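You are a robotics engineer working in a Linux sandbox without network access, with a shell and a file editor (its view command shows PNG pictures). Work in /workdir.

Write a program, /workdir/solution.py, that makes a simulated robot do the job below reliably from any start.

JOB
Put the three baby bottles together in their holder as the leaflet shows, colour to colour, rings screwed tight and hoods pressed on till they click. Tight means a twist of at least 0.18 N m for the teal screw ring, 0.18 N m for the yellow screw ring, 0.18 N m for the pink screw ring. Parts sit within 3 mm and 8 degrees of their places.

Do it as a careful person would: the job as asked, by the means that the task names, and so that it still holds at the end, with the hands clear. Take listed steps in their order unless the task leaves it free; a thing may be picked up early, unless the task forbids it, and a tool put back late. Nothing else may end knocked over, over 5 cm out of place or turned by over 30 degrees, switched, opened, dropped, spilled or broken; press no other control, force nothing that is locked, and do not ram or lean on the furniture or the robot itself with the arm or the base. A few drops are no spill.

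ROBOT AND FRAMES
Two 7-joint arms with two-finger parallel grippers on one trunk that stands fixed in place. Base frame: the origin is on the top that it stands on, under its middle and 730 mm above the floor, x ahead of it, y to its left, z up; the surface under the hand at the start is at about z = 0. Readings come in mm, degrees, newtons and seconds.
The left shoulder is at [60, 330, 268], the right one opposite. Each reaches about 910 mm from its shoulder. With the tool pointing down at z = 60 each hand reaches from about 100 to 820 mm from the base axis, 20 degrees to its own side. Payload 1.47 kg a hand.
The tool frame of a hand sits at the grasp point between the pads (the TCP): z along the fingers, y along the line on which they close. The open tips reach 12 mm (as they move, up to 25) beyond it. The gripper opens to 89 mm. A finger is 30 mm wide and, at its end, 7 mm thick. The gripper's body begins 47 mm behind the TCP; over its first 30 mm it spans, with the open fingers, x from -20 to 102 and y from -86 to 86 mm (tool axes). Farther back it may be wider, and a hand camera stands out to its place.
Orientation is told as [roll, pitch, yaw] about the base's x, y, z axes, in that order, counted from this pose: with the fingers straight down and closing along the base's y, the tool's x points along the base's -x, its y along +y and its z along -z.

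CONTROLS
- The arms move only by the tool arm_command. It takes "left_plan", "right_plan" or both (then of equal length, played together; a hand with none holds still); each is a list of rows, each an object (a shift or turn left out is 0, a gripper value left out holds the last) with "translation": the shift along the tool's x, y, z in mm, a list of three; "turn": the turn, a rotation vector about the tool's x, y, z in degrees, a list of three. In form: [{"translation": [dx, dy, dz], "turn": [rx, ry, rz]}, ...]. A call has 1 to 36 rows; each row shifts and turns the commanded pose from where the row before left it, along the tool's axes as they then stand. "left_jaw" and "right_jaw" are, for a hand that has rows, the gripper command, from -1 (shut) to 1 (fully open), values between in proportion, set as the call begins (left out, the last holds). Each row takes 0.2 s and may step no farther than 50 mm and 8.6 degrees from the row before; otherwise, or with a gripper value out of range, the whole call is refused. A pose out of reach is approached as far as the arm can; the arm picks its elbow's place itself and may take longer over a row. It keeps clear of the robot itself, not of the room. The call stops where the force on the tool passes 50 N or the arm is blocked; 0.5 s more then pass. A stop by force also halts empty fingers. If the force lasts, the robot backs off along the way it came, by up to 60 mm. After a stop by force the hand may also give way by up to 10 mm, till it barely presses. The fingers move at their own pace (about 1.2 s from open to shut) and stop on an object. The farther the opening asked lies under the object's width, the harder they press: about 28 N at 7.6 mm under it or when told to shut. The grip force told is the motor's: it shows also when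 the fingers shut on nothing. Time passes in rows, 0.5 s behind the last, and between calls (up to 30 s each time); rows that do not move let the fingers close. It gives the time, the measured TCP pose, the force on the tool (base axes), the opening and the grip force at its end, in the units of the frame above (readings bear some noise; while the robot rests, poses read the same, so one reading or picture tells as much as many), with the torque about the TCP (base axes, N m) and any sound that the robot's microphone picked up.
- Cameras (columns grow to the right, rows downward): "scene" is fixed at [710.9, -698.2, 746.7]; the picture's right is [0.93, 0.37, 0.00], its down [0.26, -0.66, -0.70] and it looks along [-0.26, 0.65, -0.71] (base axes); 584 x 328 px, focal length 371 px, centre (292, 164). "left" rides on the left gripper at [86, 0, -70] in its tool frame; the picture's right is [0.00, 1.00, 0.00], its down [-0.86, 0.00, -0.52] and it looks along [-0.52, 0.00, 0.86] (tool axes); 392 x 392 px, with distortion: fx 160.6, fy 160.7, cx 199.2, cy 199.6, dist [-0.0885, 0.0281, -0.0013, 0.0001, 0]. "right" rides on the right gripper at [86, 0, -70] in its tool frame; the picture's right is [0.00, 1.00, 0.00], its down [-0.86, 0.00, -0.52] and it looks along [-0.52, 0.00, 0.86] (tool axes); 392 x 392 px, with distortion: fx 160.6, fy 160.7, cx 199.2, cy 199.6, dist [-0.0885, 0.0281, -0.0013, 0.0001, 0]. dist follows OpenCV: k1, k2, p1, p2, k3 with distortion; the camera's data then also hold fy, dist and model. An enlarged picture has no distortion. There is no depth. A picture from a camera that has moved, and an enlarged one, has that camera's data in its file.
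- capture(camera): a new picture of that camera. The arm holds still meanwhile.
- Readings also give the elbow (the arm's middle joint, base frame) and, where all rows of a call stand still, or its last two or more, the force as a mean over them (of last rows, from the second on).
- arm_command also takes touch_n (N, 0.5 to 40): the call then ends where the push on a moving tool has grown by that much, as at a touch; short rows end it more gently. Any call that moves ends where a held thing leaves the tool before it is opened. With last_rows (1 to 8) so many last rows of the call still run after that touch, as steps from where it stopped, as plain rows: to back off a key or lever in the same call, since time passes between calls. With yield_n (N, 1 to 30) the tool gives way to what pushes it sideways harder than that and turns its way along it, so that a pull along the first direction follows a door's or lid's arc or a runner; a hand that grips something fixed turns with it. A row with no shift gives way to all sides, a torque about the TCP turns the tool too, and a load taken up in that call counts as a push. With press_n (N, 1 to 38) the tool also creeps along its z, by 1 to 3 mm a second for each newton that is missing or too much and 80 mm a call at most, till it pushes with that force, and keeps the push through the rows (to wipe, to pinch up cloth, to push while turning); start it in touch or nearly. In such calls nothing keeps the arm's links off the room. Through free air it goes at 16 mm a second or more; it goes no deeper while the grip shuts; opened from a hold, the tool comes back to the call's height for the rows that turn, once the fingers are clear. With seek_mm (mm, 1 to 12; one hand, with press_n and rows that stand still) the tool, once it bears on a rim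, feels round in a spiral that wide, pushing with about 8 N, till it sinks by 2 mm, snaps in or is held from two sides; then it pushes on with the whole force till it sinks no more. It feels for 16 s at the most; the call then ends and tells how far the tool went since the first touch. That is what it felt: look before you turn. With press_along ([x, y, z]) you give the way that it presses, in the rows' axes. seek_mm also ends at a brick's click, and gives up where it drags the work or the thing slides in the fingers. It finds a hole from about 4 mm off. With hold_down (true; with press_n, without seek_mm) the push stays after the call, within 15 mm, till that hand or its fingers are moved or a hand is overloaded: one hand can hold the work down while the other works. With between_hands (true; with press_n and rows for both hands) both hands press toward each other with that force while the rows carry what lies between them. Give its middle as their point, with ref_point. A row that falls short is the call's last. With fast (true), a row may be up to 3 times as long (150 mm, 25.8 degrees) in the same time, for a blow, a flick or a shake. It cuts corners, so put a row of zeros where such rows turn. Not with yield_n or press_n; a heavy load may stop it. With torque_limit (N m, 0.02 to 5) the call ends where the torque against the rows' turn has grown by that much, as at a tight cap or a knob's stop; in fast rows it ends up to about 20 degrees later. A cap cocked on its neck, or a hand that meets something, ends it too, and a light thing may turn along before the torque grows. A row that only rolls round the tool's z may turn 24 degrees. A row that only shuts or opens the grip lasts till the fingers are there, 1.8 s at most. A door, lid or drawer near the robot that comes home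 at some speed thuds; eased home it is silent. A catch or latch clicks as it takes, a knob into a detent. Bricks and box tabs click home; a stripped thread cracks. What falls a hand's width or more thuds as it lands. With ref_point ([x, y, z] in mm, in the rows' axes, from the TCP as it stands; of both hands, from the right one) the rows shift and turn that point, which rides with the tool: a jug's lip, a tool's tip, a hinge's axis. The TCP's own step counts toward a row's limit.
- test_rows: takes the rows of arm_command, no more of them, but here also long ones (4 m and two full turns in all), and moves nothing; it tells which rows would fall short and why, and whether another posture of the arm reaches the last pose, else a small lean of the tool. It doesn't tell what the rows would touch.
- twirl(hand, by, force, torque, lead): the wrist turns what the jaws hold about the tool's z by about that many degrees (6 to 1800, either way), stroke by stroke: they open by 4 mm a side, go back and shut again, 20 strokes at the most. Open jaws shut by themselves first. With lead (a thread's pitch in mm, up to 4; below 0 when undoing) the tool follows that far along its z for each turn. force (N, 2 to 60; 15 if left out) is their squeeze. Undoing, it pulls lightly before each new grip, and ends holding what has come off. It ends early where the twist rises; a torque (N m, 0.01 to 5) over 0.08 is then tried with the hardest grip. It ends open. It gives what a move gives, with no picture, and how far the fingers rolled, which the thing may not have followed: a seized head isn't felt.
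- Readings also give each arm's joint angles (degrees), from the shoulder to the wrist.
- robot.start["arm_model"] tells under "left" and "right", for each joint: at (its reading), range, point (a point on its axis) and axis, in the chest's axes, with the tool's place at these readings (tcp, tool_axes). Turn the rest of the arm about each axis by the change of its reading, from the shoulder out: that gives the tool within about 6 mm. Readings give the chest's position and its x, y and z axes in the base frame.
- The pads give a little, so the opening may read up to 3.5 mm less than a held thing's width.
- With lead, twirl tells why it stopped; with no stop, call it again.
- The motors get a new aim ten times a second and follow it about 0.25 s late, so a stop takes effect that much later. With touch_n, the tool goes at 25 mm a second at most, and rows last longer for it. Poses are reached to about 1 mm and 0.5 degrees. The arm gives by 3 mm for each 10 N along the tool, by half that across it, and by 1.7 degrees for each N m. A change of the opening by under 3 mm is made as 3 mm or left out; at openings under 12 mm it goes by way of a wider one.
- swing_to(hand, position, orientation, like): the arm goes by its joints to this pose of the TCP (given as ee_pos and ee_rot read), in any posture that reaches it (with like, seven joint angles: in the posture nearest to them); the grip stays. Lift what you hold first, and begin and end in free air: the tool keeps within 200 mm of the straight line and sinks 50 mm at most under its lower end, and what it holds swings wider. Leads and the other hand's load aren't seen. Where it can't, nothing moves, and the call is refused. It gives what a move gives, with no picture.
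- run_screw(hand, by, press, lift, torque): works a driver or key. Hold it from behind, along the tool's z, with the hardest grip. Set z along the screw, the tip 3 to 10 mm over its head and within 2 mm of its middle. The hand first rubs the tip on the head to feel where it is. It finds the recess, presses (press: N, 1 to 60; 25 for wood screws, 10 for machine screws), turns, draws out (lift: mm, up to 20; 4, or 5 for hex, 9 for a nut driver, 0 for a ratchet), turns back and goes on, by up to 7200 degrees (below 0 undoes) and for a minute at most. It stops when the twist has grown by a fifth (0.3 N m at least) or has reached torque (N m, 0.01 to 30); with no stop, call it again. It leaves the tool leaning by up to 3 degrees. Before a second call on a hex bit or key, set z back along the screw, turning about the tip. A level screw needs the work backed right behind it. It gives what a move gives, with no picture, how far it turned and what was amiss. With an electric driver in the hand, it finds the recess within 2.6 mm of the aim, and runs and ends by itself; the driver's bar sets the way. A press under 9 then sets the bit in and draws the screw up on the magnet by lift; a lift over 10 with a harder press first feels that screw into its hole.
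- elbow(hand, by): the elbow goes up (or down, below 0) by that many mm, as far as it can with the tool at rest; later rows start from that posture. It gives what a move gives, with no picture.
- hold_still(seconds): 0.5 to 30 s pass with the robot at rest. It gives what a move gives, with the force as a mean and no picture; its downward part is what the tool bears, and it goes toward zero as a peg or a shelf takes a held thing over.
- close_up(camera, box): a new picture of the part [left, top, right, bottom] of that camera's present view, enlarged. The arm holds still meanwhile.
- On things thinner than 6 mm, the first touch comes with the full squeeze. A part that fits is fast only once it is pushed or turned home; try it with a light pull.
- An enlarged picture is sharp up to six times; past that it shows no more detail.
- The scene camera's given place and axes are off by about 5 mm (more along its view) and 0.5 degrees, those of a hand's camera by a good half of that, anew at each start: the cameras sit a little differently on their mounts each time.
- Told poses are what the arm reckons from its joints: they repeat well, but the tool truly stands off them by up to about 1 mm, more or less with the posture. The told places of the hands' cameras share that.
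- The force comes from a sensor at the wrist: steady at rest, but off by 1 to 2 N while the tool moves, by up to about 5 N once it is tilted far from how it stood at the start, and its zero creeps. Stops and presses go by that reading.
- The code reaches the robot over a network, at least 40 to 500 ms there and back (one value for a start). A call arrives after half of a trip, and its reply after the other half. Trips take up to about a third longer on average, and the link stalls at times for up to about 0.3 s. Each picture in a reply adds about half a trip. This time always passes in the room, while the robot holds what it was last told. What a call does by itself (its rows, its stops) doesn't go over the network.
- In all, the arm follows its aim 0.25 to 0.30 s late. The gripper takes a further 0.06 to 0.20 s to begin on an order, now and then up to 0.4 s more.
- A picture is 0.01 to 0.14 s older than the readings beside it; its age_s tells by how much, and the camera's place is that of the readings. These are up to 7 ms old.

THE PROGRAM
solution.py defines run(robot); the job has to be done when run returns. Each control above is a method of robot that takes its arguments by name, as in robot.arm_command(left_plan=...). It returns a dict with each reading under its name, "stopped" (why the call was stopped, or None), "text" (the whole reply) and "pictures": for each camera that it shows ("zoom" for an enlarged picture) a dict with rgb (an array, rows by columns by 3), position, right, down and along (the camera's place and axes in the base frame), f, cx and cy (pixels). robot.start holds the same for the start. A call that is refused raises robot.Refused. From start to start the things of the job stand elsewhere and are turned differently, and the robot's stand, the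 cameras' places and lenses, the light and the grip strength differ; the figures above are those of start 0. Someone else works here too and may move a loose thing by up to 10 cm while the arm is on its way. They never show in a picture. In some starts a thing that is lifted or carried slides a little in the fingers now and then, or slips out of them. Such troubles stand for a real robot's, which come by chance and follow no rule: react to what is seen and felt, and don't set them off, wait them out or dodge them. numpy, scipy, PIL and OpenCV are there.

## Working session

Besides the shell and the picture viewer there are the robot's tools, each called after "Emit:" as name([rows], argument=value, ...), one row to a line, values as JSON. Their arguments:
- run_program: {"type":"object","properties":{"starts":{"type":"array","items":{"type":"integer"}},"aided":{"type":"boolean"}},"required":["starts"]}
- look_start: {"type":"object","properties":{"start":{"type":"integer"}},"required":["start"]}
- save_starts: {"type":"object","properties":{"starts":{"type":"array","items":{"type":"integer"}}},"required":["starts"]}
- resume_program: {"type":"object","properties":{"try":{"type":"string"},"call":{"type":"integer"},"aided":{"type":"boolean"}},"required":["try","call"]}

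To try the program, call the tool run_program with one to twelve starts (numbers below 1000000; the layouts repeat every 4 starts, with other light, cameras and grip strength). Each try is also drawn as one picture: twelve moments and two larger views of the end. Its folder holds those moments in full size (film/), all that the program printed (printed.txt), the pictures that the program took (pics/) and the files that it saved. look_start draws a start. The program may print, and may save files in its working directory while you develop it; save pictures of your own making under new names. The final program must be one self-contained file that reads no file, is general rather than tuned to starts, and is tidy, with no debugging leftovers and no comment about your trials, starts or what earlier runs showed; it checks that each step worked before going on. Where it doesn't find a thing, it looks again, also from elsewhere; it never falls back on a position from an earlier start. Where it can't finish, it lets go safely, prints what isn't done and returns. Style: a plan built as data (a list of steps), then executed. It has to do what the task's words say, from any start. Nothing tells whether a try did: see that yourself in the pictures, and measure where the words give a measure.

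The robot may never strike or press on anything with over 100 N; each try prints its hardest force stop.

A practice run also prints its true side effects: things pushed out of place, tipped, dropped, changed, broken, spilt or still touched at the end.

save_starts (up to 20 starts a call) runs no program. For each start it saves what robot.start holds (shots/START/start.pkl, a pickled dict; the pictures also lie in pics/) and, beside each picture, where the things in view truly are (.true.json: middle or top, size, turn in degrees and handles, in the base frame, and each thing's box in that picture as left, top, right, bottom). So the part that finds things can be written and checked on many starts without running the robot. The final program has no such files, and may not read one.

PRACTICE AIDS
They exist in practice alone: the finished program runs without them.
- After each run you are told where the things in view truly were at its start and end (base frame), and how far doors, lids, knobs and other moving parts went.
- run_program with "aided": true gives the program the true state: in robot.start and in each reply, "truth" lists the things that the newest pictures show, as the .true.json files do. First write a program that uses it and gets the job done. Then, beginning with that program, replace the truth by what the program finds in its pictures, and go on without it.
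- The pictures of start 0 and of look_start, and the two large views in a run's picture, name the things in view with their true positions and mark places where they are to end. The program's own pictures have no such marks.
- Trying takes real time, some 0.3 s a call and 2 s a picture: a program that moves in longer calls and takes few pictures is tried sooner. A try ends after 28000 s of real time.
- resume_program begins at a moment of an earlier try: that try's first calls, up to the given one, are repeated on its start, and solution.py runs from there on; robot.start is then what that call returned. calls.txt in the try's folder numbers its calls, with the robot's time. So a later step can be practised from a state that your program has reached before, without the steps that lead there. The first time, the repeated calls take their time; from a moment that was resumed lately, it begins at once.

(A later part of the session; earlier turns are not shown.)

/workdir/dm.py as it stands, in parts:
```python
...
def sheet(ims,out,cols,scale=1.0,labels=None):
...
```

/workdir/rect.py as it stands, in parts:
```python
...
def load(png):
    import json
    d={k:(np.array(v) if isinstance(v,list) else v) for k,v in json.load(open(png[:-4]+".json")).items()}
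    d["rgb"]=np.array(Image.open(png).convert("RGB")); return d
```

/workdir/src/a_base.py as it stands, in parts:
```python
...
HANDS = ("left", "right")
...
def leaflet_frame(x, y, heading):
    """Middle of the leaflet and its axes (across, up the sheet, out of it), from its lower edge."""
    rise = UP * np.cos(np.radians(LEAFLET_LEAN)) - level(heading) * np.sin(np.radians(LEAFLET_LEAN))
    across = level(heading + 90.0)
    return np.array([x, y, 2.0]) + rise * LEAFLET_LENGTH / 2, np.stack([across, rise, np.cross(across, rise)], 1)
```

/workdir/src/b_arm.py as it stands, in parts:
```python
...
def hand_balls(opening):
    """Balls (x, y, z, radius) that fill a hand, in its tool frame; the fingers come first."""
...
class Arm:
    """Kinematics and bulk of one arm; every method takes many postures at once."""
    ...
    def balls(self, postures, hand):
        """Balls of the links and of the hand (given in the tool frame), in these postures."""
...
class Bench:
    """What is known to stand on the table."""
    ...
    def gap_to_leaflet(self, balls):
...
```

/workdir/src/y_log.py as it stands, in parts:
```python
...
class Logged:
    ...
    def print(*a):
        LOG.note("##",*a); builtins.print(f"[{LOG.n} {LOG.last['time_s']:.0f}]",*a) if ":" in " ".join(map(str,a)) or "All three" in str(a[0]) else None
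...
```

```bash
cd /workdir && cat src/e_steps.py src/x_truth.py src/y_log.py
```

```text
# ---------------------------------------------------------------- the steps

HEADINGS = np.arange(0.0, 360.0, 15.0)
LOOK_BACK = 52.0        # the hand stands back this far, so that its camera is nearly over the spot
FINGER_REACH = 25.0
PINCH_DEPTH = 19.0      # the pads bear on a part this far beyond the grasp point
THREAD_START = 106.0    # height of a ring's foot before its thread has caught


class Assembler:
    """Does the steps of the plan. Each raises Trouble if it fails, and may then be begun again."""

    def __init__(self, robot):
        self.bench = Bench()
        self.hands = Hands(robot, self.bench)
        self.eyes = Eyes(robot, self.hands, self.bench)

    # Ways to come at things from above.

    def from_above(self, spot, end, below, ignore=()):
        """Poses to look at a spot, to stand over it and to end at it."""
        position, axes = end
        back = position - LOOK_BACK * unit(axes[:, 0] * [1, 1, 0])
        height = self.bench.top_near(spot, spot, 110, ignore) + 22 + below
        height = max(height, position[2] + 20)
        return [(np.r_[back[:2], height], axes), (np.r_[position[:2], height], axes), end]

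    def picking(self, part, axes):
        pinch = part.foot + UP * (KINDS[part.kind].grip - PINCH_DEPTH)
        return self.from_above(part.foot, (pinch - PINCH_DEPTH * axes[:, 2], axes), FINGER_REACH)

    def placing(self, hold, base, heading):
        kind = KINDS[hold.part.kind]
        axes = pointing_down(heading) @ Rotation.align_vectors([-UP], [hold.axis])[0].as_matrix()
        foot = np.r_[base.foot[:2], THREAD_START if hold.part.kind == "ring" else kind.seat]
        position = foot - axes @ hold.foot
        return self.from_above(foot, (position, axes), max(position[2] - foot[2], FINGER_REACH), [hold.part])

    def stack(self, colour):
        return [part for part in self.bench.parts if part.colour == colour and part.placed]

    def ways_to_pick(self, hand, part, lean):
        choices = [self.picking(part, pointing_down(heading, lean)) for heading in HEADINGS]
        return self.hands.ways(hand, choices, hand_balls(KINDS[part.kind].wide), [part])

    def ways_to_place(self, hand, hold, base, origin=None):
        choices = [self.placing(hold, base, heading) for heading in HEADINGS]
        bulk = self.hands.bulk(hand, KINDS[hold.part.kind].wide, hold)
        return self.hands.ways(hand, choices, bulk, [hold.part, *self.stack(base.colour)], origin)

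    def best_hand(self, part, base):
        """Ways to pick a part, for the hand that has the most room both there and at its place."""
        options = []
        for lean in (0.0, 12.0, -12.0, 24.0, -24.0):
            for hand in HANDS:
                picks = self.ways_to_pick(hand, part, lean)
                if picks:
                    hold = hold_of(part, picks[0].poses[-1])
                    places = self.ways_to_place(hand, hold, base, picks[0].postures[0])
                    reach = np.linalg.norm((part.foot - self.hands.arms[hand].shoulder)[:2])
                    options += [(picks[0].merit + place.merit - 0.02 * abs(reach - 400) - 0.5 * abs(lean), picks)
                                for place in places[:1]]
            if any(merit > 12 for merit, _ in options):
                break
        if not options:
            raise Trouble(f"neither hand can bring the {part} to its place")
        return max(options, key=lambda option: option[0])[1]

    # Fitting a part.

    def loose_part(self, kind, colour):
        """Vents and nipples are all alike: the one nearest to the holder is taken."""
        hole = self.bench.find("hole", colour)
        spare = [part for part in self.bench.parts
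                 if part.kind == kind and part.colour in (colour, None) and not part.placed]
        if not spare:
            raise Trouble(f"the {colour} {kind} is not to be seen")
        return min(spare, key=lambda part: (part.colour is None, np.linalg.norm(part.foot - hole.foot)))

    def pick(self, part, base):
        hands, kind = self.hands, KINDS[part.kind]
        way = hands.begin(self.best_hand(part, base))
        hand, expected = way.hand, part.foot
        if not self.eyes.locate(hand, part) or np.linalg.norm(part.foot - expected) > 12:
            raise Moved(f"the {part} is not where it was")
        _, above, grasp = self.picking(part, way.poses[0][1])
        hands.move(hand, [above], kind.wide)
        if hands.move(hand, [grasp], touch=5, step=10):
            raise Moved(f"the fingers met something at the {part}")
        expected = part.foot
        if not self.eyes.locate(hand, part) or np.linalg.norm(part.foot - expected) > 4:
            raise Moved(f"the {part} is not between the fingers")
        hands.settle(hand, grasp, 1.0, tries=1)
        hands.grip(hand, kind.shut)
        if not kind.width[0] < hands.opening(hand) < kind.width[1]:
            hands.grip(hand, kind.wide)
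            raise Moved(f"the fingers did not shut on the {part}")
        hands.holds[hand] = hold_of(part, hands.pose(hand))
        hands.rise(hand, self.bench.top_near(part.foot, part.foot, 110, [part]) + 30 + kind.grip + 30 * (part.kind == "vent"))
        self.check_hold(hand)
        return hand

    def check_hold(self, hand):
        hold = self.hands.holds[hand]
        low, high = KINDS[hold.part.kind].width
        if not (low < self.hands.opening(hand) < high + 2 and self.eyes.measure_hold(hand)):
            raise Trouble(f"the {hold.part} has slipped out of the fingers")

    def place(self, hand, base):
        hands, part = self.hands, self.hands.holds[hand].part
        kind = KINDS[part.kind]
        way = hands.begin(self.ways_to_place(hand, hands.holds[hand], base))
        heading, expected = azimuth(way.poses[0][1][:, 0]), base.foot
        if not self.eyes.locate(hand, base) or np.linalg.norm(base.foot - expected) > 12:
            raise Moved(f"the {base} is not where it was")
        hands.move(hand, [self.placing(hands.holds[hand], base, heading)[1]])
        self.check_hold(hand)
        _, above, (position, axes) = self.placing(hands.holds[hand], base, heading)
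        near = position + UP * (kind.entry + 6), axes
        hands.move(hand, [above])
        touched = hands.move(hand, [near], touch=5, step=10)
        if not touched:
            hands.settle(hand, near, 0.5)
            hands.move(hand, [hands.shifted(hand, -UP * (kind.entry + 10))], touch=3, step=3)
        # A ring that has come to rest on the rim of the neck drops over it once it is let go.
        if hands.pose(hand)[0][2] - position[2] > (kind.entry + 1.5 if part.kind == "ring" else 3):
            raise Trouble(f"the {part} does not go onto the {base}")
        hands.grip(hand, kind.wide)
        hands.holds[hand] = None
        part.foot, part.axis, part.placed = np.r_[base.foot[:2], THREAD_START if part.kind == "ring" else kind.seat], UP, True
        hands.rise(hand, part.foot[2] + kind.height + FINGER_REACH + 20)

    def fit(self, kind, colour):
        base = self.bench.find(KINDS[kind].onto, colour)
        hand = next((hand for hand in HANDS if self.hands.holds[hand]), None)
        if hand is None:
            part = self.loose_part(kind, colour)
            hand = self.pick(part, base)
        part = self.hands.holds[hand].part
        part.colour = colour
        self.place(hand, base)
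        expected = part.foot
        if not self.eyes.locate(hand, part) or np.linalg.norm(part.foot - expected) > 3:
            part.placed = False
            raise Moved(f"the {part} does not sit in its place")

    # Screwing a ring down.

    def inward(self, hand):
        """The way to aim a downward push, since the arm gives outward under it."""
        position = self.hands.pose(hand)[0]
        return 0.25 * unit((self.hands.arms[hand].shoulder - position) * [1, 1, 0]) - UP

    def run_down(self, colour):
        """Turns the ring to the end of its thread, pushing so that the bottle stays behind."""
        hands, ring, kind = self.hands, self.bench.find("ring", colour), KINDS["ring"]
        ways = []
        for sweep in (240.0, 180.0, 120.0):
            def poses(heading):
                position = ring.foot + UP * kind.grip
                turning = [(position, pointing_down(heading - turn)) for turn in np.arange(0, sweep + 1, 30.0)]
                return self.from_above(ring.foot, turning[0], FINGER_REACH)[:2] + turning
            for hand in HANDS:
                ways += hands.ways(hand, [poses(heading) for heading in HEADINGS[::2]], hand_balls(kind.wide),
                                   self.stack(colour), bonus=np.full(len(HEADINGS), sweep / 15))
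            if ways and max(way.merit for way in ways) > sweep / 15:
                break
        way = hands.begin(sorted(ways, key=lambda way: -way.merit))
        hand, expected = way.hand, ring.foot
        if not self.eyes.locate(hand, ring) or np.linalg.norm(ring.foot - expected) > 12:
            raise Moved(f"the {ring} is not where it was")
        turns = [axes for _, axes in way.poses[2:]]
        sink = PITCH * (len(turns) - 1) / 12
        position = ring.foot + UP * (kind.grip + 1)
        hands.move(hand, [(np.r_[position[:2], way.poses[1][0][2]], turns[0])], kind.wide)
        if hands.move(hand, [(position, turns[0])], touch=5, step=10):
            raise Moved(f"the fingers met something at the {ring}")
        sunk = 0.0
        for _ in range(int(12 / sink)):
            hands.settle(hand, (position, turns[0]), 0.7, tries=1)
            hands.grip(hand, kind.shut)
            free = hands.aim[hand][0]
            pressed = free + 7 * self.inward(hand)
            hands.move(hand, [(pressed, turns[0])], step=3.5, rest=1)
            before = hands.pose(hand)[0][2]
            hands.move(hand, [(pressed - UP * sink * k / (len(turns) - 1), axes) for k, axes in enumerate(turns)][1:], turn=15)
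            gain = before - hands.pose(hand)[0][2]
            sunk += gain
            position = np.r_[position[:2], hands.pose(hand)[0][2] + 1]
            hands.move(hand, [(np.r_[free[:2], position[2]], turns[-1])])
            hands.grip(hand, kind.wide)
            if sunk > 3.2 and gain < 0.6 * sink or sunk > 5.3:
                break
            hands.move(hand, [(position, axes) for axes in turns[::-1]][1:], turn=15)
        ring.foot = ring.foot - UP * sunk
        hands.rise(hand, way.poses[1][0][2])
        if not self.eyes.locate(hand, ring) or ring.foot[2] > kind.seat + 2:
            raise Trouble(f"the {ring} has not run down its thread")

    def ways_to_tighten(self, colour):
        """Pairs of ways: for one hand to hold the bottle from the side, for the other to turn the ring."""
        hands, ring = self.hands, self.bench.find("ring", colour)
        row = azimuth(self.bench.find("hole", COLOURS[0]).foot - self.bench.find("hole", COLOURS[2]).foot)
        waist, top = np.r_[ring.foot[:2], 66.0], ring.foot + UP * (KINDS["ring"].grip + 1)
        pairs = []
        for side in (row + 90, row - 90):
            holding, turning = [], []
            for off, lean in ((0, 52), (0, 48), (-6, 52), (6, 52)):
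                axes, out = pointing_down(side + off, lean), level(side + off)
                end = waist - 13 * axes[:, 2]
                holding.append([(end + out * back + UP * up, axes) for back, up in ((30, 125), (25, 80), (12, 20), (0, 0))])
            for off in (0, -10, 10):
                axes = spin(UP, off) @ pointing_down(side + 180, 3)
                first, last = spin(UP, 12) @ axes, spin(UP, -12) @ axes
                turning.append([(top - 45 * level(side) + UP * 70, first), (top + UP * 45, first), (top, first), (top, last)])
            for holder in HANDS:
                turner = hands.other(holder)
                holds = hands.ways(holder, holding, hand_balls(70), self.stack(colour)[1:])[:12]
                turns = hands.ways(turner, turning, hand_balls(60), self.stack(colour))[:24]
                for hold in holds:
                    fixed = hands.body(holder, hold.postures[-1:], hand_balls(52))[0]
                    for turn in turns:
                        gap = gap_between(hands.body(turner, turn.postures, hand_balls(60)), fixed).min()
                        if gap > 0:
                            pairs.append((hold.merit + turn.merit + 2 * min(gap, 12), hold, turn))
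        return [pair[1:] for pair in sorted(pairs, key=lambda pair: -pair[0])]

    def tighten(self, colour):
        hands, ring = self.hands, self.bench.find("ring", colour)
        pairs = self.ways_to_tighten(colour)
        if not pairs:
            raise Trouble(f"the {colour} bottle cannot be held from the side")
        hold, turn = pairs[0]
        holder, turner = hold.hand, turn.hand
        hands.begin([hold], hand_balls(70))
        hands.move(holder, hold.poses[1:2], 70)
        if hands.move(holder, hold.poses[2:], touch=8, step=10):
            raise Trouble(f"the fingers met something beside the {colour} bottle")
        hands.settle(holder, hold.poses[-1], 0.8, tries=1)
        hands.grip(holder, 40)
        hands.go(turner, turn.postures[0], turn.poses[0])
        self.eyes.locate(turner, ring)
        top = ring.foot + UP * (KINDS["ring"].grip + 1)
        first = turn.poses[2][1]
        hands.move(turner, [(top + UP * 45, first)], 60)
        if hands.move(turner, [(top, first)], touch=6, step=10):
            raise Trouble(f"the fingers met something at the {ring}")
        hands.settle(turner, (top, first), 0.8, tries=1)
        top, twist = hands.aim[turner][0], 0.0
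        for _ in range(16):
            zero = hands.moment(turner)[2]
            hands.grip(turner, 34)
            for angle in (6, 12, 18, 24):
                hands.move(turner, [(top, spin(UP, -angle) @ first)], rest=2)
                twist = hands.moment(turner)[2] - zero
                if twist > TWIST_AIMED:
                    break
            hands.grip(turner, 60)
            if twist > TWIST_AIMED:
                break
            hands.move(turner, [(top, first)], turn=12)
        hands.move(turner, [(top + UP * 45, first), turn.poses[0]])
        leaving = np.vstack([hands.between(a, b) for a, b in zip(hold.postures, hold.postures[1:])])
        hands.stand_aside(turner, hands.body(holder, leaving, hand_balls(70)).reshape(-1, 4))
        hands.grip(holder, 70)
        hands.move(holder, hold.poses[-2::-1], step=20)
        if twist < TWIST_AIMED:
            raise Trouble(f"the {ring} has not come tight")

    # Pressing a hood on.

    def press(self, colour):
        hands, hood = self.hands, self.bench.find("hood", colour)
        top = hood.foot + UP * (KINDS["hood"].height + FINGER_REACH)
        choices = [self.from_above(hood.foot, (top, pointing_down(heading)), FINGER_REACH) for heading in HEADINGS]
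        ways = [way for hand in HANDS for way in hands.ways(hand, choices, hand_balls(0), self.stack(colour))]
        way = hands.begin(sorted(ways, key=lambda way: -way.merit))
        hand, axes, expected = way.hand, way.poses[0][1], hood.foot
        if not self.eyes.locate(hand, hood) or np.linalg.norm(hood.foot - expected) > 12:
            raise Moved(f"the {hood} is not where it was")
        top = hood.foot + UP * (KINDS["hood"].height + FINGER_REACH)
        hands.grip(hand, 0)
        hands.move(hand, [(np.r_[top[:2], way.poses[1][0][2]], axes), (top + UP * 8, axes)])
        hands.settle(hand, (top, axes), 0.7)
        zero = hands.force(hand)
        hands.move(hand, [hands.shifted(hand, -UP * 16)], touch=3, step=3)
        hands.sounds.clear()
        for _ in range(16):
            drift = (hands.pose(hand)[0] - top) * [1, 1, 0]
            push = (hands.force(hand) - zero)[2]
            if hands.sounds or push > 45:
                break
            hands.move(hand, [hands.shifted(hand, np.clip((47 - push) / 3.5, 0.7, 3.5) * self.inward(hand) - 0.7 * drift)], rest=1)
        hands.move(hand, [(top + UP * 4, axes), (top + UP * 40, axes)], step=10)
        hands.grip(hand, 60)
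        if not hands.sounds:
            raise Trouble(f"the {hood} has not clicked")

    # Beginning and ending.

    def survey(self):
        self.eyes.survey()

    def recover(self):
        for hand in HANDS:
            self.hands.rise(hand, 230)
        self.eyes.search()

    def stand_clear(self):
        for hand in HANDS:
            self.hands.rise(hand, 280)


Step = namedtuple("Step", "says action arguments")


def make_plan():
    """The leaflet's steps in their order, each for all three bottles."""
    plan = [Step("find the parts", Assembler.survey, ())]
    for kind in ("bottle", "vent", "nipple"):
        plan += [Step(f"fit the {kind} ({colour})", Assembler.fit, (kind, colour)) for colour in COLOURS]
    for colour in COLOURS:
        plan += [Step(f"set the {colour} ring on", Assembler.fit, ("ring", colour)),
                 Step(f"screw the {colour} ring down", Assembler.run_down, (colour,)),
                 Step(f"tighten the {colour} ring", Assembler.tighten, (colour,))]
    for colour in COLOURS:
        plan += [Step(f"set the {colour} hood on", Assembler.fit, ("hood", colour)),
                 Step(f"press the {colour} hood till it clicks", Assembler.press, (colour,))]
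    return plan + [Step("take the hands clear", Assembler.stand_clear, ())]


def run(robot):
    assembler, plan = Assembler(robot), make_plan()
    for index, step in enumerate(plan):
        for _ in range(3):
            try:
                print(step.says)
                step.action(assembler, *step.arguments)
                break
            except Trouble as trouble:
                print(f"{step.says}: {trouble}")
                assembler.recover()
        else:
            print("Not done:", "; ".join(step.says for step in plan[index:]))
            return
    print("All three bottles are put together.")

NAMES={"vented bottle":"bottle","vent tube":"vent","bottle nipple":"nipple","screw ring":"ring","bottle hood":"hood"}
def things(truth):
    out=[]
    for t in truth or []:
        for n,k in NAMES.items():
            if n in t["name"]:
                c=t["name"].split()[0]; c=c if c in COLOURS else None
                out.append((k,c,np.array(t["centre"],float)-UP*KINDS[k].height/2,t))
        if t["name"]=="bottle holder":
            a=t["yaw"]
            for c,v in zip(COLOURS,(-86,0,86)): out.append(("hole",c,np.r_[t["centre"][:2],43.0]+v*level(a),t))
    return out
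class Eyes:
    def __init__(s,robot,hands,bench):
        s.robot,s.hands,s.bench=robot,hands,bench; s.mounts={}
        for h in HANDS:
            p,R=hands.pose(h); v=View(robot.start["pictures"][h]); s.mounts[h]=(R.T@(v.position-p),R.T@v.axes)
        pickle.dump(robot.start,open("start.pkl","wb"))
    def keep(s,r,name,**info):
        pic=list(r["pictures"].values())[0]
        pickle.dump(dict(pic=pic,reading={k:v for k,v in s.hands.reading.items() if k not in("pictures","text","truth")},truth=r.get("truth"),**info),open(f"d{LOG.n:04d}_{name}.pkl","wb"))
        return things(r.get("truth"))
    def close(s,hand,foot,axis,kind,name,margin=14,**info):
        p,R=s.hands.pose(hand); t,Q=s.mounts[hand]; v=View(s.robot.start["pictures"][hand],p+R@t,R@Q); K=KINDS[kind]
        ring=level(np.arange(0,360,30.))*(K.radius+margin)
        pts=v.project(np.vstack([foot+ring,foot+axis*K.height+ring])); lo,hi=pts.min(0),pts.max(0)
        half=np.clip((hi-lo).max()/2,33,196); mid=np.clip((lo+hi)/2,half,392-half)
        return s.keep(s.robot.close_up(camera=hand,box=[float(x) for x in np.r_[mid-half,mid+half]]),name,hand=hand,kind=kind,**info)
    def locate(s,hand,part):
        T=[t for t in s.close(hand,part.foot,part.axis,part.kind,"locate_"+part.kind,guess=part.foot,colour=part.colour,placed=part.placed) if t[0]==part.kind and t[1] in(part.colour,None)]
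        if not T: return False
        t=min(T,key=lambda t:np.linalg.norm(t[2]-part.foot))
        LOG.note("   seen",part,np.round(t[2],1),"off",np.round(t[2]-part.foot,1),"tilt",t[3]["tilt"],"yaw",t[3]["yaw"])
        if np.linalg.norm(t[2]-part.foot)>25 or t[3]["tilt"]>10: return False
        part.foot=t[2]; return True
    def measure_hold(s,hand):
        hold=s.hands.holds[hand]; part=hold.part; p,R=s.hands.pose(hand); foot=p+R@hold.foot
        T=[t for t in s.close(hand,foot,R@hold.axis,part.kind,"hold_"+part.kind,guess=foot,colour=part.colour) if t[0]==part.kind and t[1] in(part.colour,None)]
        if not T: return False
        t=min(T,key=lambda t:np.linalg.norm(t[2]-foot)); f=R.T@(t[2]-p)
        LOG.note("   held",part,np.round(f,1),"change",np.round(f-hold.foot,1),"tilt",t[3]["tilt"])
        if np.linalg.norm(f-hold.foot)>2.6 or t[3]["tilt"]>2: print(f"slide: {part}",np.round(f-hold.foot,1),"tilt",t[3]["tilt"])
        if np.linalg.norm(t[2]-foot)>25: return False
        s.hands.holds[hand]=Hold(part,f,hold.axis); return True
    def search(s):
        T=s.keep(s.robot.capture(camera="scene"),"search")
        for hand in HANDS: T+=s.keep(s.robot.capture(camera=hand),"search",hand=hand)
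        T=list({(t[0],t[1],tuple(t[2])):t for t in T}.values())
        held=[h.part for h in s.hands.holds.values() if h]; lost=[]
        for part in s.bench.parts:
            C=[t for t in T if t[0]==part.kind and t[1] in(part.colour,None) and np.linalg.norm(t[2]-part.foot)<5]
            if C: T=[t for t in T if t is not C[0]]
            else: lost.append(part)
        for part in lost:
            C=[t for t in T if t[0]==part.kind and t[1] in(part.colour,None)]
            if not C: continue
            t=C[0]; print(f"search: {part} from",np.round(part.foot),"to",t[3]["centre"],"tilt",t[3]["tilt"],"yaw",t[3]["yaw"],t[3]["foot_top_z"])
            if part in held:
                hand=[h for h in HANDS if s.hands.holds[h] and s.hands.holds[h].part is part][0]
                if np.linalg.norm(t[2]-s.hands.pose(hand)[0])<100: continue
                s.hands.holds[hand]=None
            part.foot=t[2]
            if t[3]["tilt"]>10: s.bench.parts.remove(part)
    def survey(s):
        H=s.hands; b=s.bench
        for hand in HANDS:
            H.rise(hand,400)
        for hand in HANDS:
            p,R=H.pose(hand); arm=H.arms[hand]; bearing=azimuth(p-arm.shoulder)
            head=bearing+np.clip(wrap(azimuth(p-[150,0,0])-bearing),-120,120)
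            q=H.posture(hand); q[6]=-arm.mirror*wrap(head-bearing); q[5]+=20
            q,ok=arm.solve(p,pointing_down(head,25),q[None],keep_first=True)
            H.go(hand,q[0]); s.keep(s.robot.capture(camera=hand),"leaflet",hand=hand)
        T=s.keep(s.robot.capture(camera="scene"),"scene")
        for x in (0,260):
            for y in (0,146): T+=s.keep(s.robot.close_up(camera="scene",box=[x,y,x+324,y+182]),"tile")
        T=list({(t[0],t[1],tuple(t[2])):t for t in T}.values())
        b.parts=[Part(k,c,f,placed=k=="hole") for k,c,f,_ in T]
        b.stands=[p.foot[:2] for p in b.parts if p.kind=="vent"]
        mid=b.find("hole","yellow").foot
        b.leaflet=min([(439,-38,257,-48,1),(431,17,254,-19,.5),(404,-66,318,-214,47.5),(443,129,263,-20,1)],key=lambda l:np.hypot(l[0]-mid[0],l[1]-mid[1]))[2:]
        if len(b.parts)!=18: print("survey: parts",len(b.parts))
        for hand,kinds in (("left",("hood","ring","nipple")),("right",("bottle","vent"))):
            c=np.mean([p.foot for p in b.parts if p.kind in kinds],0)
            ch=[[(np.r_[c[:2],340]-86*level(h),pointing_down(h,-20))] for h in HEADINGS]
            H.begin(H.ways(hand,ch,hand_balls(89))); s.keep(s.robot.capture(camera=hand),"station",hand=hand)
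            ch=[[(np.r_[mid[:2],170],pointing_down(h-t)) for t in (0,45,90,135,180)] for h in HEADINGS]
            way=H.begin(H.ways(hand,ch,hand_balls(89)))
            for k in (0,2,4):
                if k: H.move(hand,way.poses[k-1:k+1],turn=23)
                p,R=H.pose(hand); t,Q=s.mounts[hand]; v=View(s.robot.start["pictures"][hand],p+R@t,R@Q)
                pts=v.project(np.vstack([b.find("hole",c).foot+level(np.arange(0,360,30.))*48 for c in COLOURS])); lo,hi=pts.min(0),pts.max(0)
                half=np.clip((hi-lo).max()/2,33,196); m=np.clip((lo+hi)/2,half,392-half)
                s.keep(s.robot.close_up(camera=hand,box=[float(x) for x in np.r_[m-half,m+half]]),"calib",hand=hand)
import pickle, time, builtins
class Logged:
    """Development wrapper: logs each call."""
    def __init__(s, robot):
        s.r=robot; s.start=robot.start; s.Refused=robot.Refused; s.n=0; s.last=robot.start; s.f=open("log.txt","w")
    def note(s,*a):
        s.f.write(" ".join(str(x) for x in a)+"\n"); s.f.flush()
    def __getattr__(s,name):
        fn=getattr(s.r,name)
        def call(**kw):
            s.n+=1
            try: r=fn(**kw)
            except s.Refused as e:
                s.note(s.n,name,"REFUSED",e,kw); raise
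            h=kw.get("hand") or ("left" if "left_plan" in kw else "right" if "right_plan" in kw else None)
            if h:
                s.last=r
                o={k.replace(h+"_",""):(len(v) if k.endswith("plan") else round((v+1)*44.5) if k.endswith("jaw") else v) for k,v in kw.items() if k not in("hand","position","orientation","like")}
                j=np.round(r[h+"_joint angles"]).astype(int).tolist()
                ex=f" want {np.round(kw['like']).astype(int).tolist()}" if "like" in kw and np.abs(np.array(kw["like"])-j).max()>3 else ""
                s.note(f"{s.n} [{r['time_s']:.0f}] {h[0]} {name[:5]} {o if o else ''} p{r[h+'_ee_pos']} r{r[h+'_ee_rot']} F{r[h+'_wrist_force']} M{r[h+'_moment'][2]} w{r[h+'_grip_width']} g{r[h+'_grasp_force']} J{j}{ex}".replace("'","").replace(", ",","),(r["stopped"] or "")[:90],r.get("heard") or "")
            else:
                s.note(s.n,name,kw.get("camera",""),r.get("heard") or "")
            s.reply=r
            return r
        return call
_run=run
def run(robot):
    global LOG, print
    LOG=Logged(robot); t=time.time(); c=time.process_time()
    def print(*a):
        LOG.note("##",*a); builtins.print(f"[{LOG.n} {LOG.last['time_s']:.0f}]",*a) if ":" in " ".join(map(str,a)) or "All three" in str(a[0]) else None
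    try: _run(LOG)
    finally: print(f"real: {time.time()-t:.0f} s, cpu {time.process_time()-c:.0f} s")
```

```bash
cd /workdir && ls runs && ls runs/025_start6 | head -50 && ls runs/025_start6/film && cat dm.py && du -sh runs
```

```text
002_start1
003_start1
004_start1
005_start1
006_start1
007_start1
008_start1
009_start1
010_start1
011_start1
012_start1
013_start1
014_start1
015_start0
015_start1
015_start2
015_start3
016_start2
017_start1
018_start1
019_start1
020_start1
021_start1
022_start1
022_start2
023_start1
024_start1
025_start10
025_start11
025_start4
025_start5
025_start6
025_start7
025_start8
025_start9
calls.txt
d0004_leaflet.pkl
d0006_leaflet.pkl
d0007_scene.pkl
d0008_tile.pkl
d0009_tile.pkl
d0010_tile.pkl
d0011_tile.pkl
d0013_station.pkl
d0016_calib.pkl
d0018_calib.pkl
d0020_calib.pkl
d0022_station.pkl
d0025_calib.pkl
d0027_calib.pkl
d0029_calib.pkl
d0031_locate_bottle.pkl
d0034_locate_bottle.pkl
d0037_hold_bottle.pkl
d0040_locate_hole.pkl
d0042_hold_bottle.pkl
d0048_locate_bottle.pkl
d0052_locate_bottle.pkl
d0055_locate_bottle.pkl
d0058_hold_bottle.pkl
d0062_locate_hole.pkl
d0064_hold_bottle.pkl
d0070_locate_bottle.pkl
d0072_locate_bottle.pkl
d0075_locate_bottle.pkl
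d0078_hold_bottle.pkl
d0081_locate_hole.pkl
d0083_hold_bottle.pkl
d0089_locate_bottle.pkl
d0092_locate_vent.pkl
d0095_locate_vent.pkl
d0098_hold_vent.pkl
d0100_locate_bottle.pkl
d0102_hold_vent.pkl
d0109_locate_vent.pkl
d0111_locate_vent.pkl
d0114_locate_vent.pkl
d0117_hold_vent.pkl
d0120_locate_bottle.pkl
d0122_hold_vent.pkl
d0129_locate_vent.pkl
d0132_locate_vent.pkl
d0135_locate_vent.pkl
d0138_hold_vent.pkl
d0141_locate_bottle.pkl
00_0s.png
01_36s.png
02_58s.png
03_95s.png
04_134s.png
05_190s.png
06_233s.png
07_325s.png
08_454s.png
09_579s.png
10_641s.png
11_714s.png
import sys,pickle,glob,numpy as np,cv2
from PIL import Image
def sheet(ims,out,cols,scale=1.0,labels=None):
    h=max(i.shape[0] for i in ims); w=max(i.shape[1] for i in ims); rows=(len(ims)+cols-1)//cols
    W=np.zeros((rows*h,cols*w,3),np.uint8)
    for k,i in enumerate(ims):
        i=np.ascontiguousarray(i).copy()
        if labels: cv2.putText(i,labels[k],(3,14),0,.5,(255,255,0),1,cv2.LINE_AA)
        W[k//cols*h:k//cols*h+i.shape[0],k%cols*w:k%cols*w+i.shape[1]]=i
    if scale!=1: W=cv2.resize(W,None,fx=scale,fy=scale,interpolation=cv2.INTER_AREA if scale<1 else cv2.INTER_CUBIC)
    Image.fromarray(W).save(out)
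if __name__=="__main__":
    fs=sys.argv[3:]
    sheet([pickle.load(open(f,'rb'))['pic']['rgb'] for f in fs],"pics/m.png",int(sys.argv[1]),float(sys.argv[2]),[f.split('/')[-1][1:-4] for f in fs])
1.2G	runs
```

```bash
cd /workdir && ls shots/2 shots/2/pics && cat shots/2/pics/000_scene.true.json | head -c 2500; echo; cat shots/2/pics/000_scene.json; cat shots/2/pics/000_left.json
```

```text
shots/2:
pics
start.pkl

shots/2/pics:
000_left.json
000_left.png
000_left.true.json
000_right.json
000_right.png
000_right.true.json
000_scene.json
000_scene.png
000_scene.true.json
{"time_s": 0.0, "things": [{"name": "bottle holder", "centre": [404.0, -66.0, 26.0], "size": [260.0, 88.0, 34.0], "yaw": 135.0, "tilt": 0, "foot_top_z": [9.0, 43.0], "box": [248, 142, 320, 216]}, {"name": "teal vented bottle", "centre": [577.0, -317.0, 57.0], "size": [52.0, 52.0, 96.0], "yaw": 135.0, "tilt": 0, "foot_top_z": [9.0, 105.0], "box": [191, 221, 217, 255]}, {"name": "vent tube", "centre": [595.0, -179.0, 43.0], "size": [41.0, 41.0, 67.0], "yaw": 135.0, "tilt": 0, "foot_top_z": [9.0, 76.0], "box": [250, 223, 266, 238]}, {"name": "bottle nipple", "centre": [200.0, 34.0, 29.0], "size": [41.0, 41.0, 39.0], "yaw": 135.0, "tilt": 0, "foot_top_z": [9.0, 48.0], "box": [296, 122, 308, 135]}, {"name": "yellow vented bottle", "centre": [637.0, -377.0, 57.0], "size": [52.0, 52.0, 96.0], "yaw": 135.0, "tilt": 0, "foot_top_z": [9.0, 105.0], "box": [166, 247, 195, 282]}, {"name": "vent tube", "centre": [655.0, -240.0, 43.0], "size": [41.0, 41.0, 67.0], "yaw": 135.0, "tilt": 0, "foot_top_z": [9.0, 76.0], "box": [228, 248, 245, 265]}, {"name": "bottle nipple", "centre": [140.0, 94.0, 29.0], "size": [41.0, 41.0, 39.0], "yaw": 135.0, "tilt": 0, "foot_top_z": [9.0, 48.0], "box": [308, 108, 319, 121]}, {"name":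 "pink vented bottle", "centre": [517.0, -257.0, 57.0], "size": [52.0, 52.0, 96.0], "yaw": 135.0, "tilt": 0, "foot_top_z": [9.0, 105.0], "box": [214, 197, 237, 230]}, {"name": "vent tube", "centre": [715.0, -300.0, 43.0], "size": [41.0, 41.0, 67.0], "yaw": 135.0, "tilt": 0, "foot_top_z": [9.0, 76.0], "box": [204, 277, 223, 295]}, {"name": "bottle nipple", "centre": [80.0, 154.0, 29.0], "size": [41.0, 41.0, 39.0], "yaw": 135.0, "tilt": 0, "foot_top_z": [9.0, 48.0], "box": [320, 95, 330, 108]}, {"name": "teal screw ring", "centre": [140.0, 214.0, 20.0], "size": [53.0, 53.0, 21.0], "yaw": 45.0, "tilt": 0, "foot_top_z": [9.0, 30.0], "box": [338, 104, 353, 117]}, {"name": "teal bottle hood", "centre": [324.0, 157.0, 33.0], "size": [54.0, 54.0, 48.0], "yaw": 45.0, "tilt": 0, "foot_top_z": [9.0, 57.0], "box": [338, 135, 356, 156]}, {"name": "yellow screw ring", "centre": [260.0, 94.0, 20.0], "size": [53.0, 53.0, 21.0], "yaw": 45.0, "tilt": 0, "foot_top_z": [9.0, 30.0], "box": [315, 131, 331, 145]}, {"name": "yellow bottle hood", "centre": [264.0, 217.0, 33.0], "size": [54.0, 54.0, 48.0], "yaw": 45.0, "tilt": 0, "foot_top_z": [9.0, 57.0], "box": [350, 120, 367, 140]}, {"name": "pink screw ring", "centre": [200.0, 154.0, 20.0], "size": [53.0, 53.0, 21.0], "yaw": 45.0, 
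{"position": [1049.1, -185.4, 838.9], "right": [0.2168, 0.9762, 0.0], "down": [0.7362, -0.1635, -0.6568], "along": [-0.6411, 0.1424, -0.7541], "f": 339.4, "cx": 292.0, "cy": 164.0, "age_s": 0.048}{"position": [336.9, 327.3, 328.7], "right": [-0.0009, 1.0, 0.0014], "down": [0.8565, 0.0001, 0.5161], "along": [0.5162, 0.0017, -0.8565], "f": 160.6, "cx": 199.2, "cy": 199.6, "fy": 160.7, "dist": [-0.0885, 0.0281, -0.0013, 0.0001, 0], "model": "radial", "age_s": 0.04}
```

```bash
cd /workdir && python3 -c "
from PIL import Image
import numpy as np,glob
from dm import sheet
fs=sorted(glob.glob('runs/025_start6/film/*.png'))
ims=[np.array(Image.open(f).convert('RGB')) for f in (fs[0],fs[1],fs[2],fs[-1])]
print(ims[0].shape)
sheet(ims,'pics/m.png',2,1.0)
"; cat runs/025_start6/printed.txt; cat runs/025_start10/printed.txt
```

```text
(400, 640, 3)
[166 197] fit the nipple (teal): the teal nipple does not go onto the teal vent
[170 198] search: teal nipple from [200.  34.  10.] to [465.0, -128.0, 220.0] tilt 1 yaw 121.0 [200.0, 240.0]
[178 207] fit the nipple (teal): the teal nipple does not go onto the teal vent
[182 208] search: teal nipple from [200.  34.  10.] to [465.0, -128.0, 220.0] tilt 1 yaw 121.0 [200.0, 240.0]
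[422 577] set the teal hood on: the teal hood is not where it was
[426 579] search: teal hood from [324. 157.   9.] to [363.0, 124.0, 33.0] tilt 0 yaw 45.0 [9.0, 57.0]
[442 605] set the teal hood on: the teal hood does not go onto the teal ring
[446 606] search: teal hood from [363. 124.   9.] to [464.0, -129.0, 208.0] tilt 0 yaw -30.0 [184.0, 232.0]
[535 714] All three bottles are put together.
[535 714] real: 1265 s, cpu 22 s
[197 286] fit the nipple (yellow): the yellow nipple does not go onto the yellow vent
[201 288] search: yellow nipple from [140.  94.  10.] to [406.0, -66.0, 220.0] tilt 0 yaw 59.0 [200.0, 239.0]
[230 333] fit the nipple (pink): the pink nipple does not go onto the pink vent
[234 335] search: pink nipple from [ 80. 154.  10.] to [343.0, -4.0, 219.0] tilt 1 yaw 60.0 [199.0, 239.0]
[513 831] set the pink hood on: the pink hood does not go onto the pink ring
[517 832] search: pink hood from [204. 278.   9.] to [343.0, -6.0, 207.0] tilt 0 yaw -75.0 [183.0, 231.0]
[541 866] All three bottles are put together.
[541 866] real: 1453 s, cpu 20 s
```

View /workdir/pics/m.png

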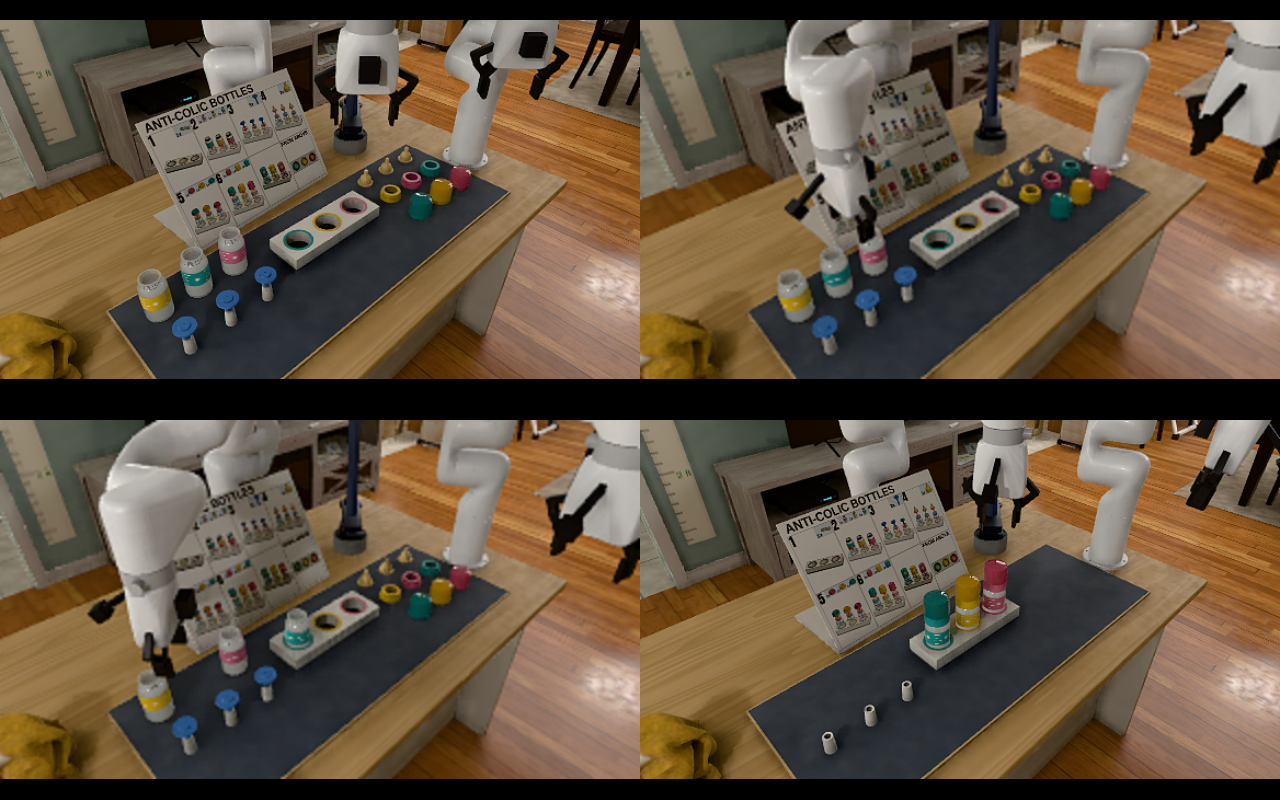

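```bash
cd /workdir && python3 -c "
from PIL import Image
import numpy as np,glob,cv2
from dm import sheet
fs=sorted(glob.glob('runs/025_start6/film/*.png'))
ims=[cv2.resize(np.array(Image.open(f).convert('RGB'))[20:260,110:370],None,fx=1.3,fy=1.3,interpolation=cv2.INTER_CUBIC) for f in fs]
for i in ims:
    for p in [(290,69),(136,121),(328,175),(196,247)]:
        cv2.circle(i,(int((p[0]-110)*1.3),int((p[1]-20)*1.3)),2,(255,0,0),-1)
sheet(ims,'pics/m.png',4,1.0,[f.split('/')[-1] for f in fs])
"; python3 - <<'E'
import pickle,glob
for f in sorted(glob.glob('/workdir/runs/025_start6/d*.pkl')):
    d=pickle.load(open(f,'rb'))
    for t in d['truth'] or []:
        if 'leaf' in t['name'] or 'sheet' in t['name']: print(f[-28:],t['name'],t['centre'],t['yaw'])
E
```

```text
/025_start6/d0426_search.pkl baby bottle leaflet [254.0, -273.0, 133.0] 138.0
start6/d0429_locate_hood.pkl baby bottle leaflet [254.0, -273.0, 133.0] 138.0
start6/d0432_locate_hood.pkl baby bottle leaflet [254.0, -273.0, 133.0] 138.0
5_start6/d0435_hold_hood.pkl baby bottle leaflet [254.0, -273.0, 133.0] 138.0
start6/d0437_locate_ring.pkl baby bottle leaflet [254.0, -273.0, 133.0] 138.0
5_start6/d0439_hold_hood.pkl baby bottle leaflet [254.0, -273.0, 133.0] 138.0
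/025_start6/d0444_search.pkl baby bottle leaflet [254.0, -273.0, 133.0] 138.0
/025_start6/d0445_search.pkl baby bottle leaflet [254.0, -273.0, 133.0] 138.0
/025_start6/d0446_search.pkl baby bottle leaflet [254.0, -273.0, 133.0] 138.0
start6/d0448_locate_ring.pkl baby bottle leaflet [254.0, -273.0, 133.0] 138.0
5_start6/d0450_hold_hood.pkl baby bottle leaflet [254.0, -273.0, 133.0] 138.0
start6/d0457_locate_hood.pkl baby bottle leaflet [254.0, -273.0, 133.0] 138.0
start6/d0459_locate_hood.pkl baby bottle leaflet [254.0, -273.0, 133.0] 138.0
start6/d0472_locate_hood.pkl baby bottle leaflet [254.0, -273.0, 133.0] 138.0
start6/d0481_locate_ring.pkl baby bottle leaflet [254.0, -273.0, 133.0] 138.0
5_start6/d0483_hold_hood.pkl baby bottle leaflet [254.0, -273.0, 133.0] 138.0
start6/d0489_locate_hood.pkl baby bottle leaflet [254.0, -273.0, 133.0] 138.0
start6/d0491_locate_hood.pkl baby bottle leaflet [254.0, -273.0, 133.0] 138.0
start6/d0513_locate_ring.pkl baby bottle leaflet [254.0, -273.0, 133.0] 138.0
5_start6/d0515_hold_hood.pkl baby bottle leaflet [254.0, -273.0, 133.0] 138.0
start6/d0521_locate_hood.pkl baby bottle leaflet [254.0, -273.0, 133.0] 138.0
start6/d0523_locate_hood.pkl baby bottle leaflet [254.0, -273.0, 133.0] 138.0
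```

View /workdir/pics/m.png

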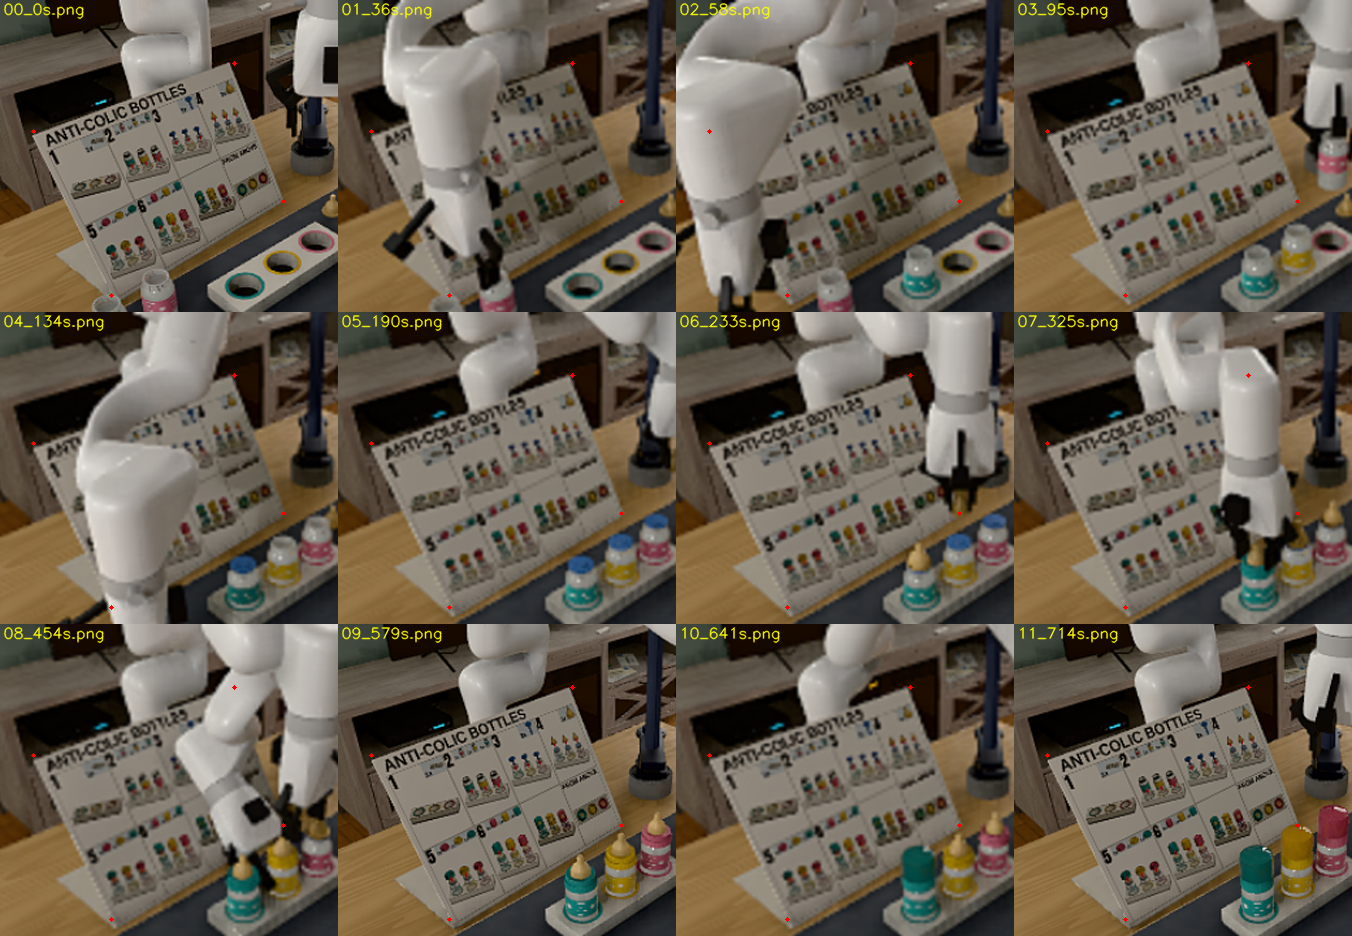

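```bash
cd /workdir && grep -n -E "swing|##" runs/025_start6/log.txt | awk -F: '$1>470 && $1<560' | cut -c1-230 | head -50; python3 - <<'E'
import pickle,glob
for r in ('022_start2','025_start10','025_start6'):
  last=None
  for f in sorted(glob.glob(f'/workdir/runs/{r}/d*.pkl')):
    d=pickle.load(open(f,'rb'))
    for t in d['truth'] or []:
        if 'leaf' in t['name'] and (t['centre'],t['yaw'])!=last: print(r,f[-28:],t['name'],t['centre'],t['yaw'],t['size']); last=(t['centre'],t['yaw'])
E
```

```text
471:369 [487] r swing  p[292.0,-5.8,213.3] r[-0.2,0.0,-179.9] F[0.2,0.2,-0.3] M0.0 w45.6 g21.8 J[49,-13,5,133,1,60,53]  
484:## screw the pink ring down
485:379 [498] r swing  p[432.7,-339.0,374.7] r[-5.2,-8.9,133.5] F[0.3,0.2,-0.3] M0.02 w64.0 g0.1 J[27,-20,-28,110,1,90,48]  
486:380 [502] l swing  p[317.7,-50.6,200.8] r[-0.1,0.1,-120.0] F[-0.1,0.1,0.0] M0.0 w69.9 g0.0 J[63,0,-7,122,0,59,116] want [50,0,6,122,0,58,116]  
511:## tighten the pink ring
512:403 [543] l swing  p[427.8,330.5,391.7] r[-0.1,0.2,80.0] F[-0.4,0.2,0.2] M0.0 w64.0 g0.1 J[1,-20,-1,110,0,90,-100]  
513:404 [546] r swing  p[312.1,-28.9,199.5] r[-0.5,-52.0,39.3] F[0.1,-0.4,0.0] M0.04 w64.0 g0.0 J[67,-32,-24,162,-114,15,-71]  
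517:408 [557] l swing  p[375.5,27.8,207.1] r[-0.3,-3.0,-123.2] F[-0.3,0.3,-0.1] M0.0 w64.0 g0.1 J[34,-5,9,126,4,59,97] want [40,-5,2,126,4,58,97]  
527:417 [569] l swing  p[428.3,329.5,392.1] r[0.0,0.1,-83.2] F[0.0,0.2,-0.4] M-0.01 w60.5 g0.1 J[1,-20,-1,110,0,90,97]  
530:## set the teal hood on
531:420 [576] r swing  p[360.6,120.6,170.3] r[-0.1,0.1,-44.8] F[0.1,-0.1,-0.4] M0.0 w69.5 g0.1 J[51,17,6,105,-2,58,-78]  
532:421 [577] r swing  p[360.7,121.2,104.9] r[-0.1,0.1,-44.8] F[0.4,0.3,0.1] M0.01 w69.5 g0.1 J[48,22,8,109,-4,49,-76]  
535:## set the teal hood on: the teal hood is not where it was
540:## search: teal hood from [324. 157.   9.] to [363.0, 124.0, 33.0] tilt 0 yaw 45.0 [9.0, 57.0]
541:## set the teal hood on
542:427 [582] r swing  p[432.6,-337.4,374.6] r[-4.5,9.1,-101.2] F[0.2,-0.1,-0.2] M-0.02 w69.5 g0.0 J[29,-20,-29,110,0,90,-78]  
543:428 [585] l swing  p[349.6,74.0,168.7] r[-0.1,-0.1,-105.0] F[-0.3,0.2,-0.4] M0.0 w60.5 g0.0 J[38,-12,3,140,1,52,116]  
554:436 [598] l swing  p[414.0,-127.4,223.7] r[-0.3,-0.3,-179.9] F[-0.4,0.6,-0.4] M0.0 w49.1 g16.7 J[49,22,4,89,-1,70,53]  
022_start2 /022_start2/d0367_search.pkl baby bottle leaflet [251.0, -275.0, 133.0] 138.0 [420.0, 193.0, 265.0]
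025_start10 025_start10/d0517_search.pkl baby bottle leaflet [250.0, -276.0, 133.0] 138.0 [420.0, 193.0, 265.0]
025_start6 /025_start6/d0426_search.pkl baby bottle leaflet [254.0, -273.0, 133.0] 138.0 [420.0, 193.0, 265.0]
```

```bash
cd /workdir && cat build.sh bt.sh; cat > /tmp/lf.py <<'E'
import sys,re,pickle,numpy as np
exec(open('/workdir/src/a_base.py').read()+open('/workdir/src/b_arm.py').read())
run=sys.argv[1]
st=pickle.load(open(f'/workdir/runs/{run}/start.pkl','rb'))
arms={h[0]:Arm(st,h) for h in HANDS}
b=Bench(); b.leaflet=eval(sys.argv[2])
last={}
for line in open(f'/workdir/runs/{run}/log.txt'):
    m=re.match(r'(\d+) \[(\d+)\] ([lr]) (\w+).* w([\d.]+) g.* J\[([-\d,]+)\]',line)
    if line.startswith('##'): step=line.strip()
    if not m: continue
    h=m[3]; q=np.array(eval(m[6]),float); qs=np.linspace(last.get(h,q),q,30); last[h]=q
    L,H=arms[h].balls(qs,hand_balls(float(m[5]))); B=np.concatenate([L,H],1)
    g=np.array([b.gap_to_leaflet(B[:,k:k+1]) for k in range(B.shape[1])])
    k,i=np.unravel_index(g.argmin(),g.shape)
    if g.min()<float(sys.argv[3]):
        mid,ax=leaflet_frame(*b.leaflet)
        print(m[1],m[2],h,m[4],q.astype(int).tolist(),'gap %.0f'%g.min(),'link',arms[h].link_of[k] if k<L.shape[1] else 'hand',k,'at',i,np.round((B[i,k,:3]-mid)@ax),step)
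E
python3 /tmp/lf.py 025_start6 "(318,-214,47.5)" 24
```

```text
#!/bin/bash
cd /workdir/src
out=/workdir/solution.py; : > $out
for f in "$@"; do cat $f >> $out; echo >> $out; done
python3 -m py_compile $out
/workdir/build.sh a_base.py b_arm.py c_motion.py d_view.py e_steps.py x_truth.py y_log.py
2 2 r arm_c [11, 12, 33, 76, -6, 94, -137] gap 12 link 2 14 at 0 [174. 176. -36.] ## find the parts
5 12 r swing [10, 48, 70, 34, -26, 129, 59] gap -3 link 2 15 at 29 [160. 173. -19.] ## find the parts
14 19 r swing [27, -19, -48, 110, 1, 90, 58] gap -3 link 2 15 at 0 [160. 173. -19.] ## find the parts
54 63 r arm_c [32, 39, -44, 99, 33, 55, 64] gap 22 link 2 16 at 29 [186. 202. -14.] ## fit the bottle (yellow)
56 65 r arm_c [32, 39, -44, 99, 33, 55, 65] gap 22 link 2 16 at 0 [186. 202. -14.] ## fit the bottle (yellow)
57 66 r arm_c [34, 31, -49, 94, 25, 67, 69] gap 22 link 2 16 at 0 [186. 202. -14.] ## fit the bottle (yellow)
134 159 r arm_c [38, 45, -43, 92, 35, 45, -2] gap 21 link 2 16 at 29 [193. 199. -21.] ## fit the vent (pink)
136 161 r arm_c [38, 45, -43, 92, 35, 45, -2] gap 21 link 2 16 at 0 [193. 199. -21.] ## fit the vent (pink)
137 163 r arm_c [40, 38, -50, 86, 30, 58, 2] gap 21 link 2 16 at 0 [193. 199. -21.] ## fit the vent (pink)
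```

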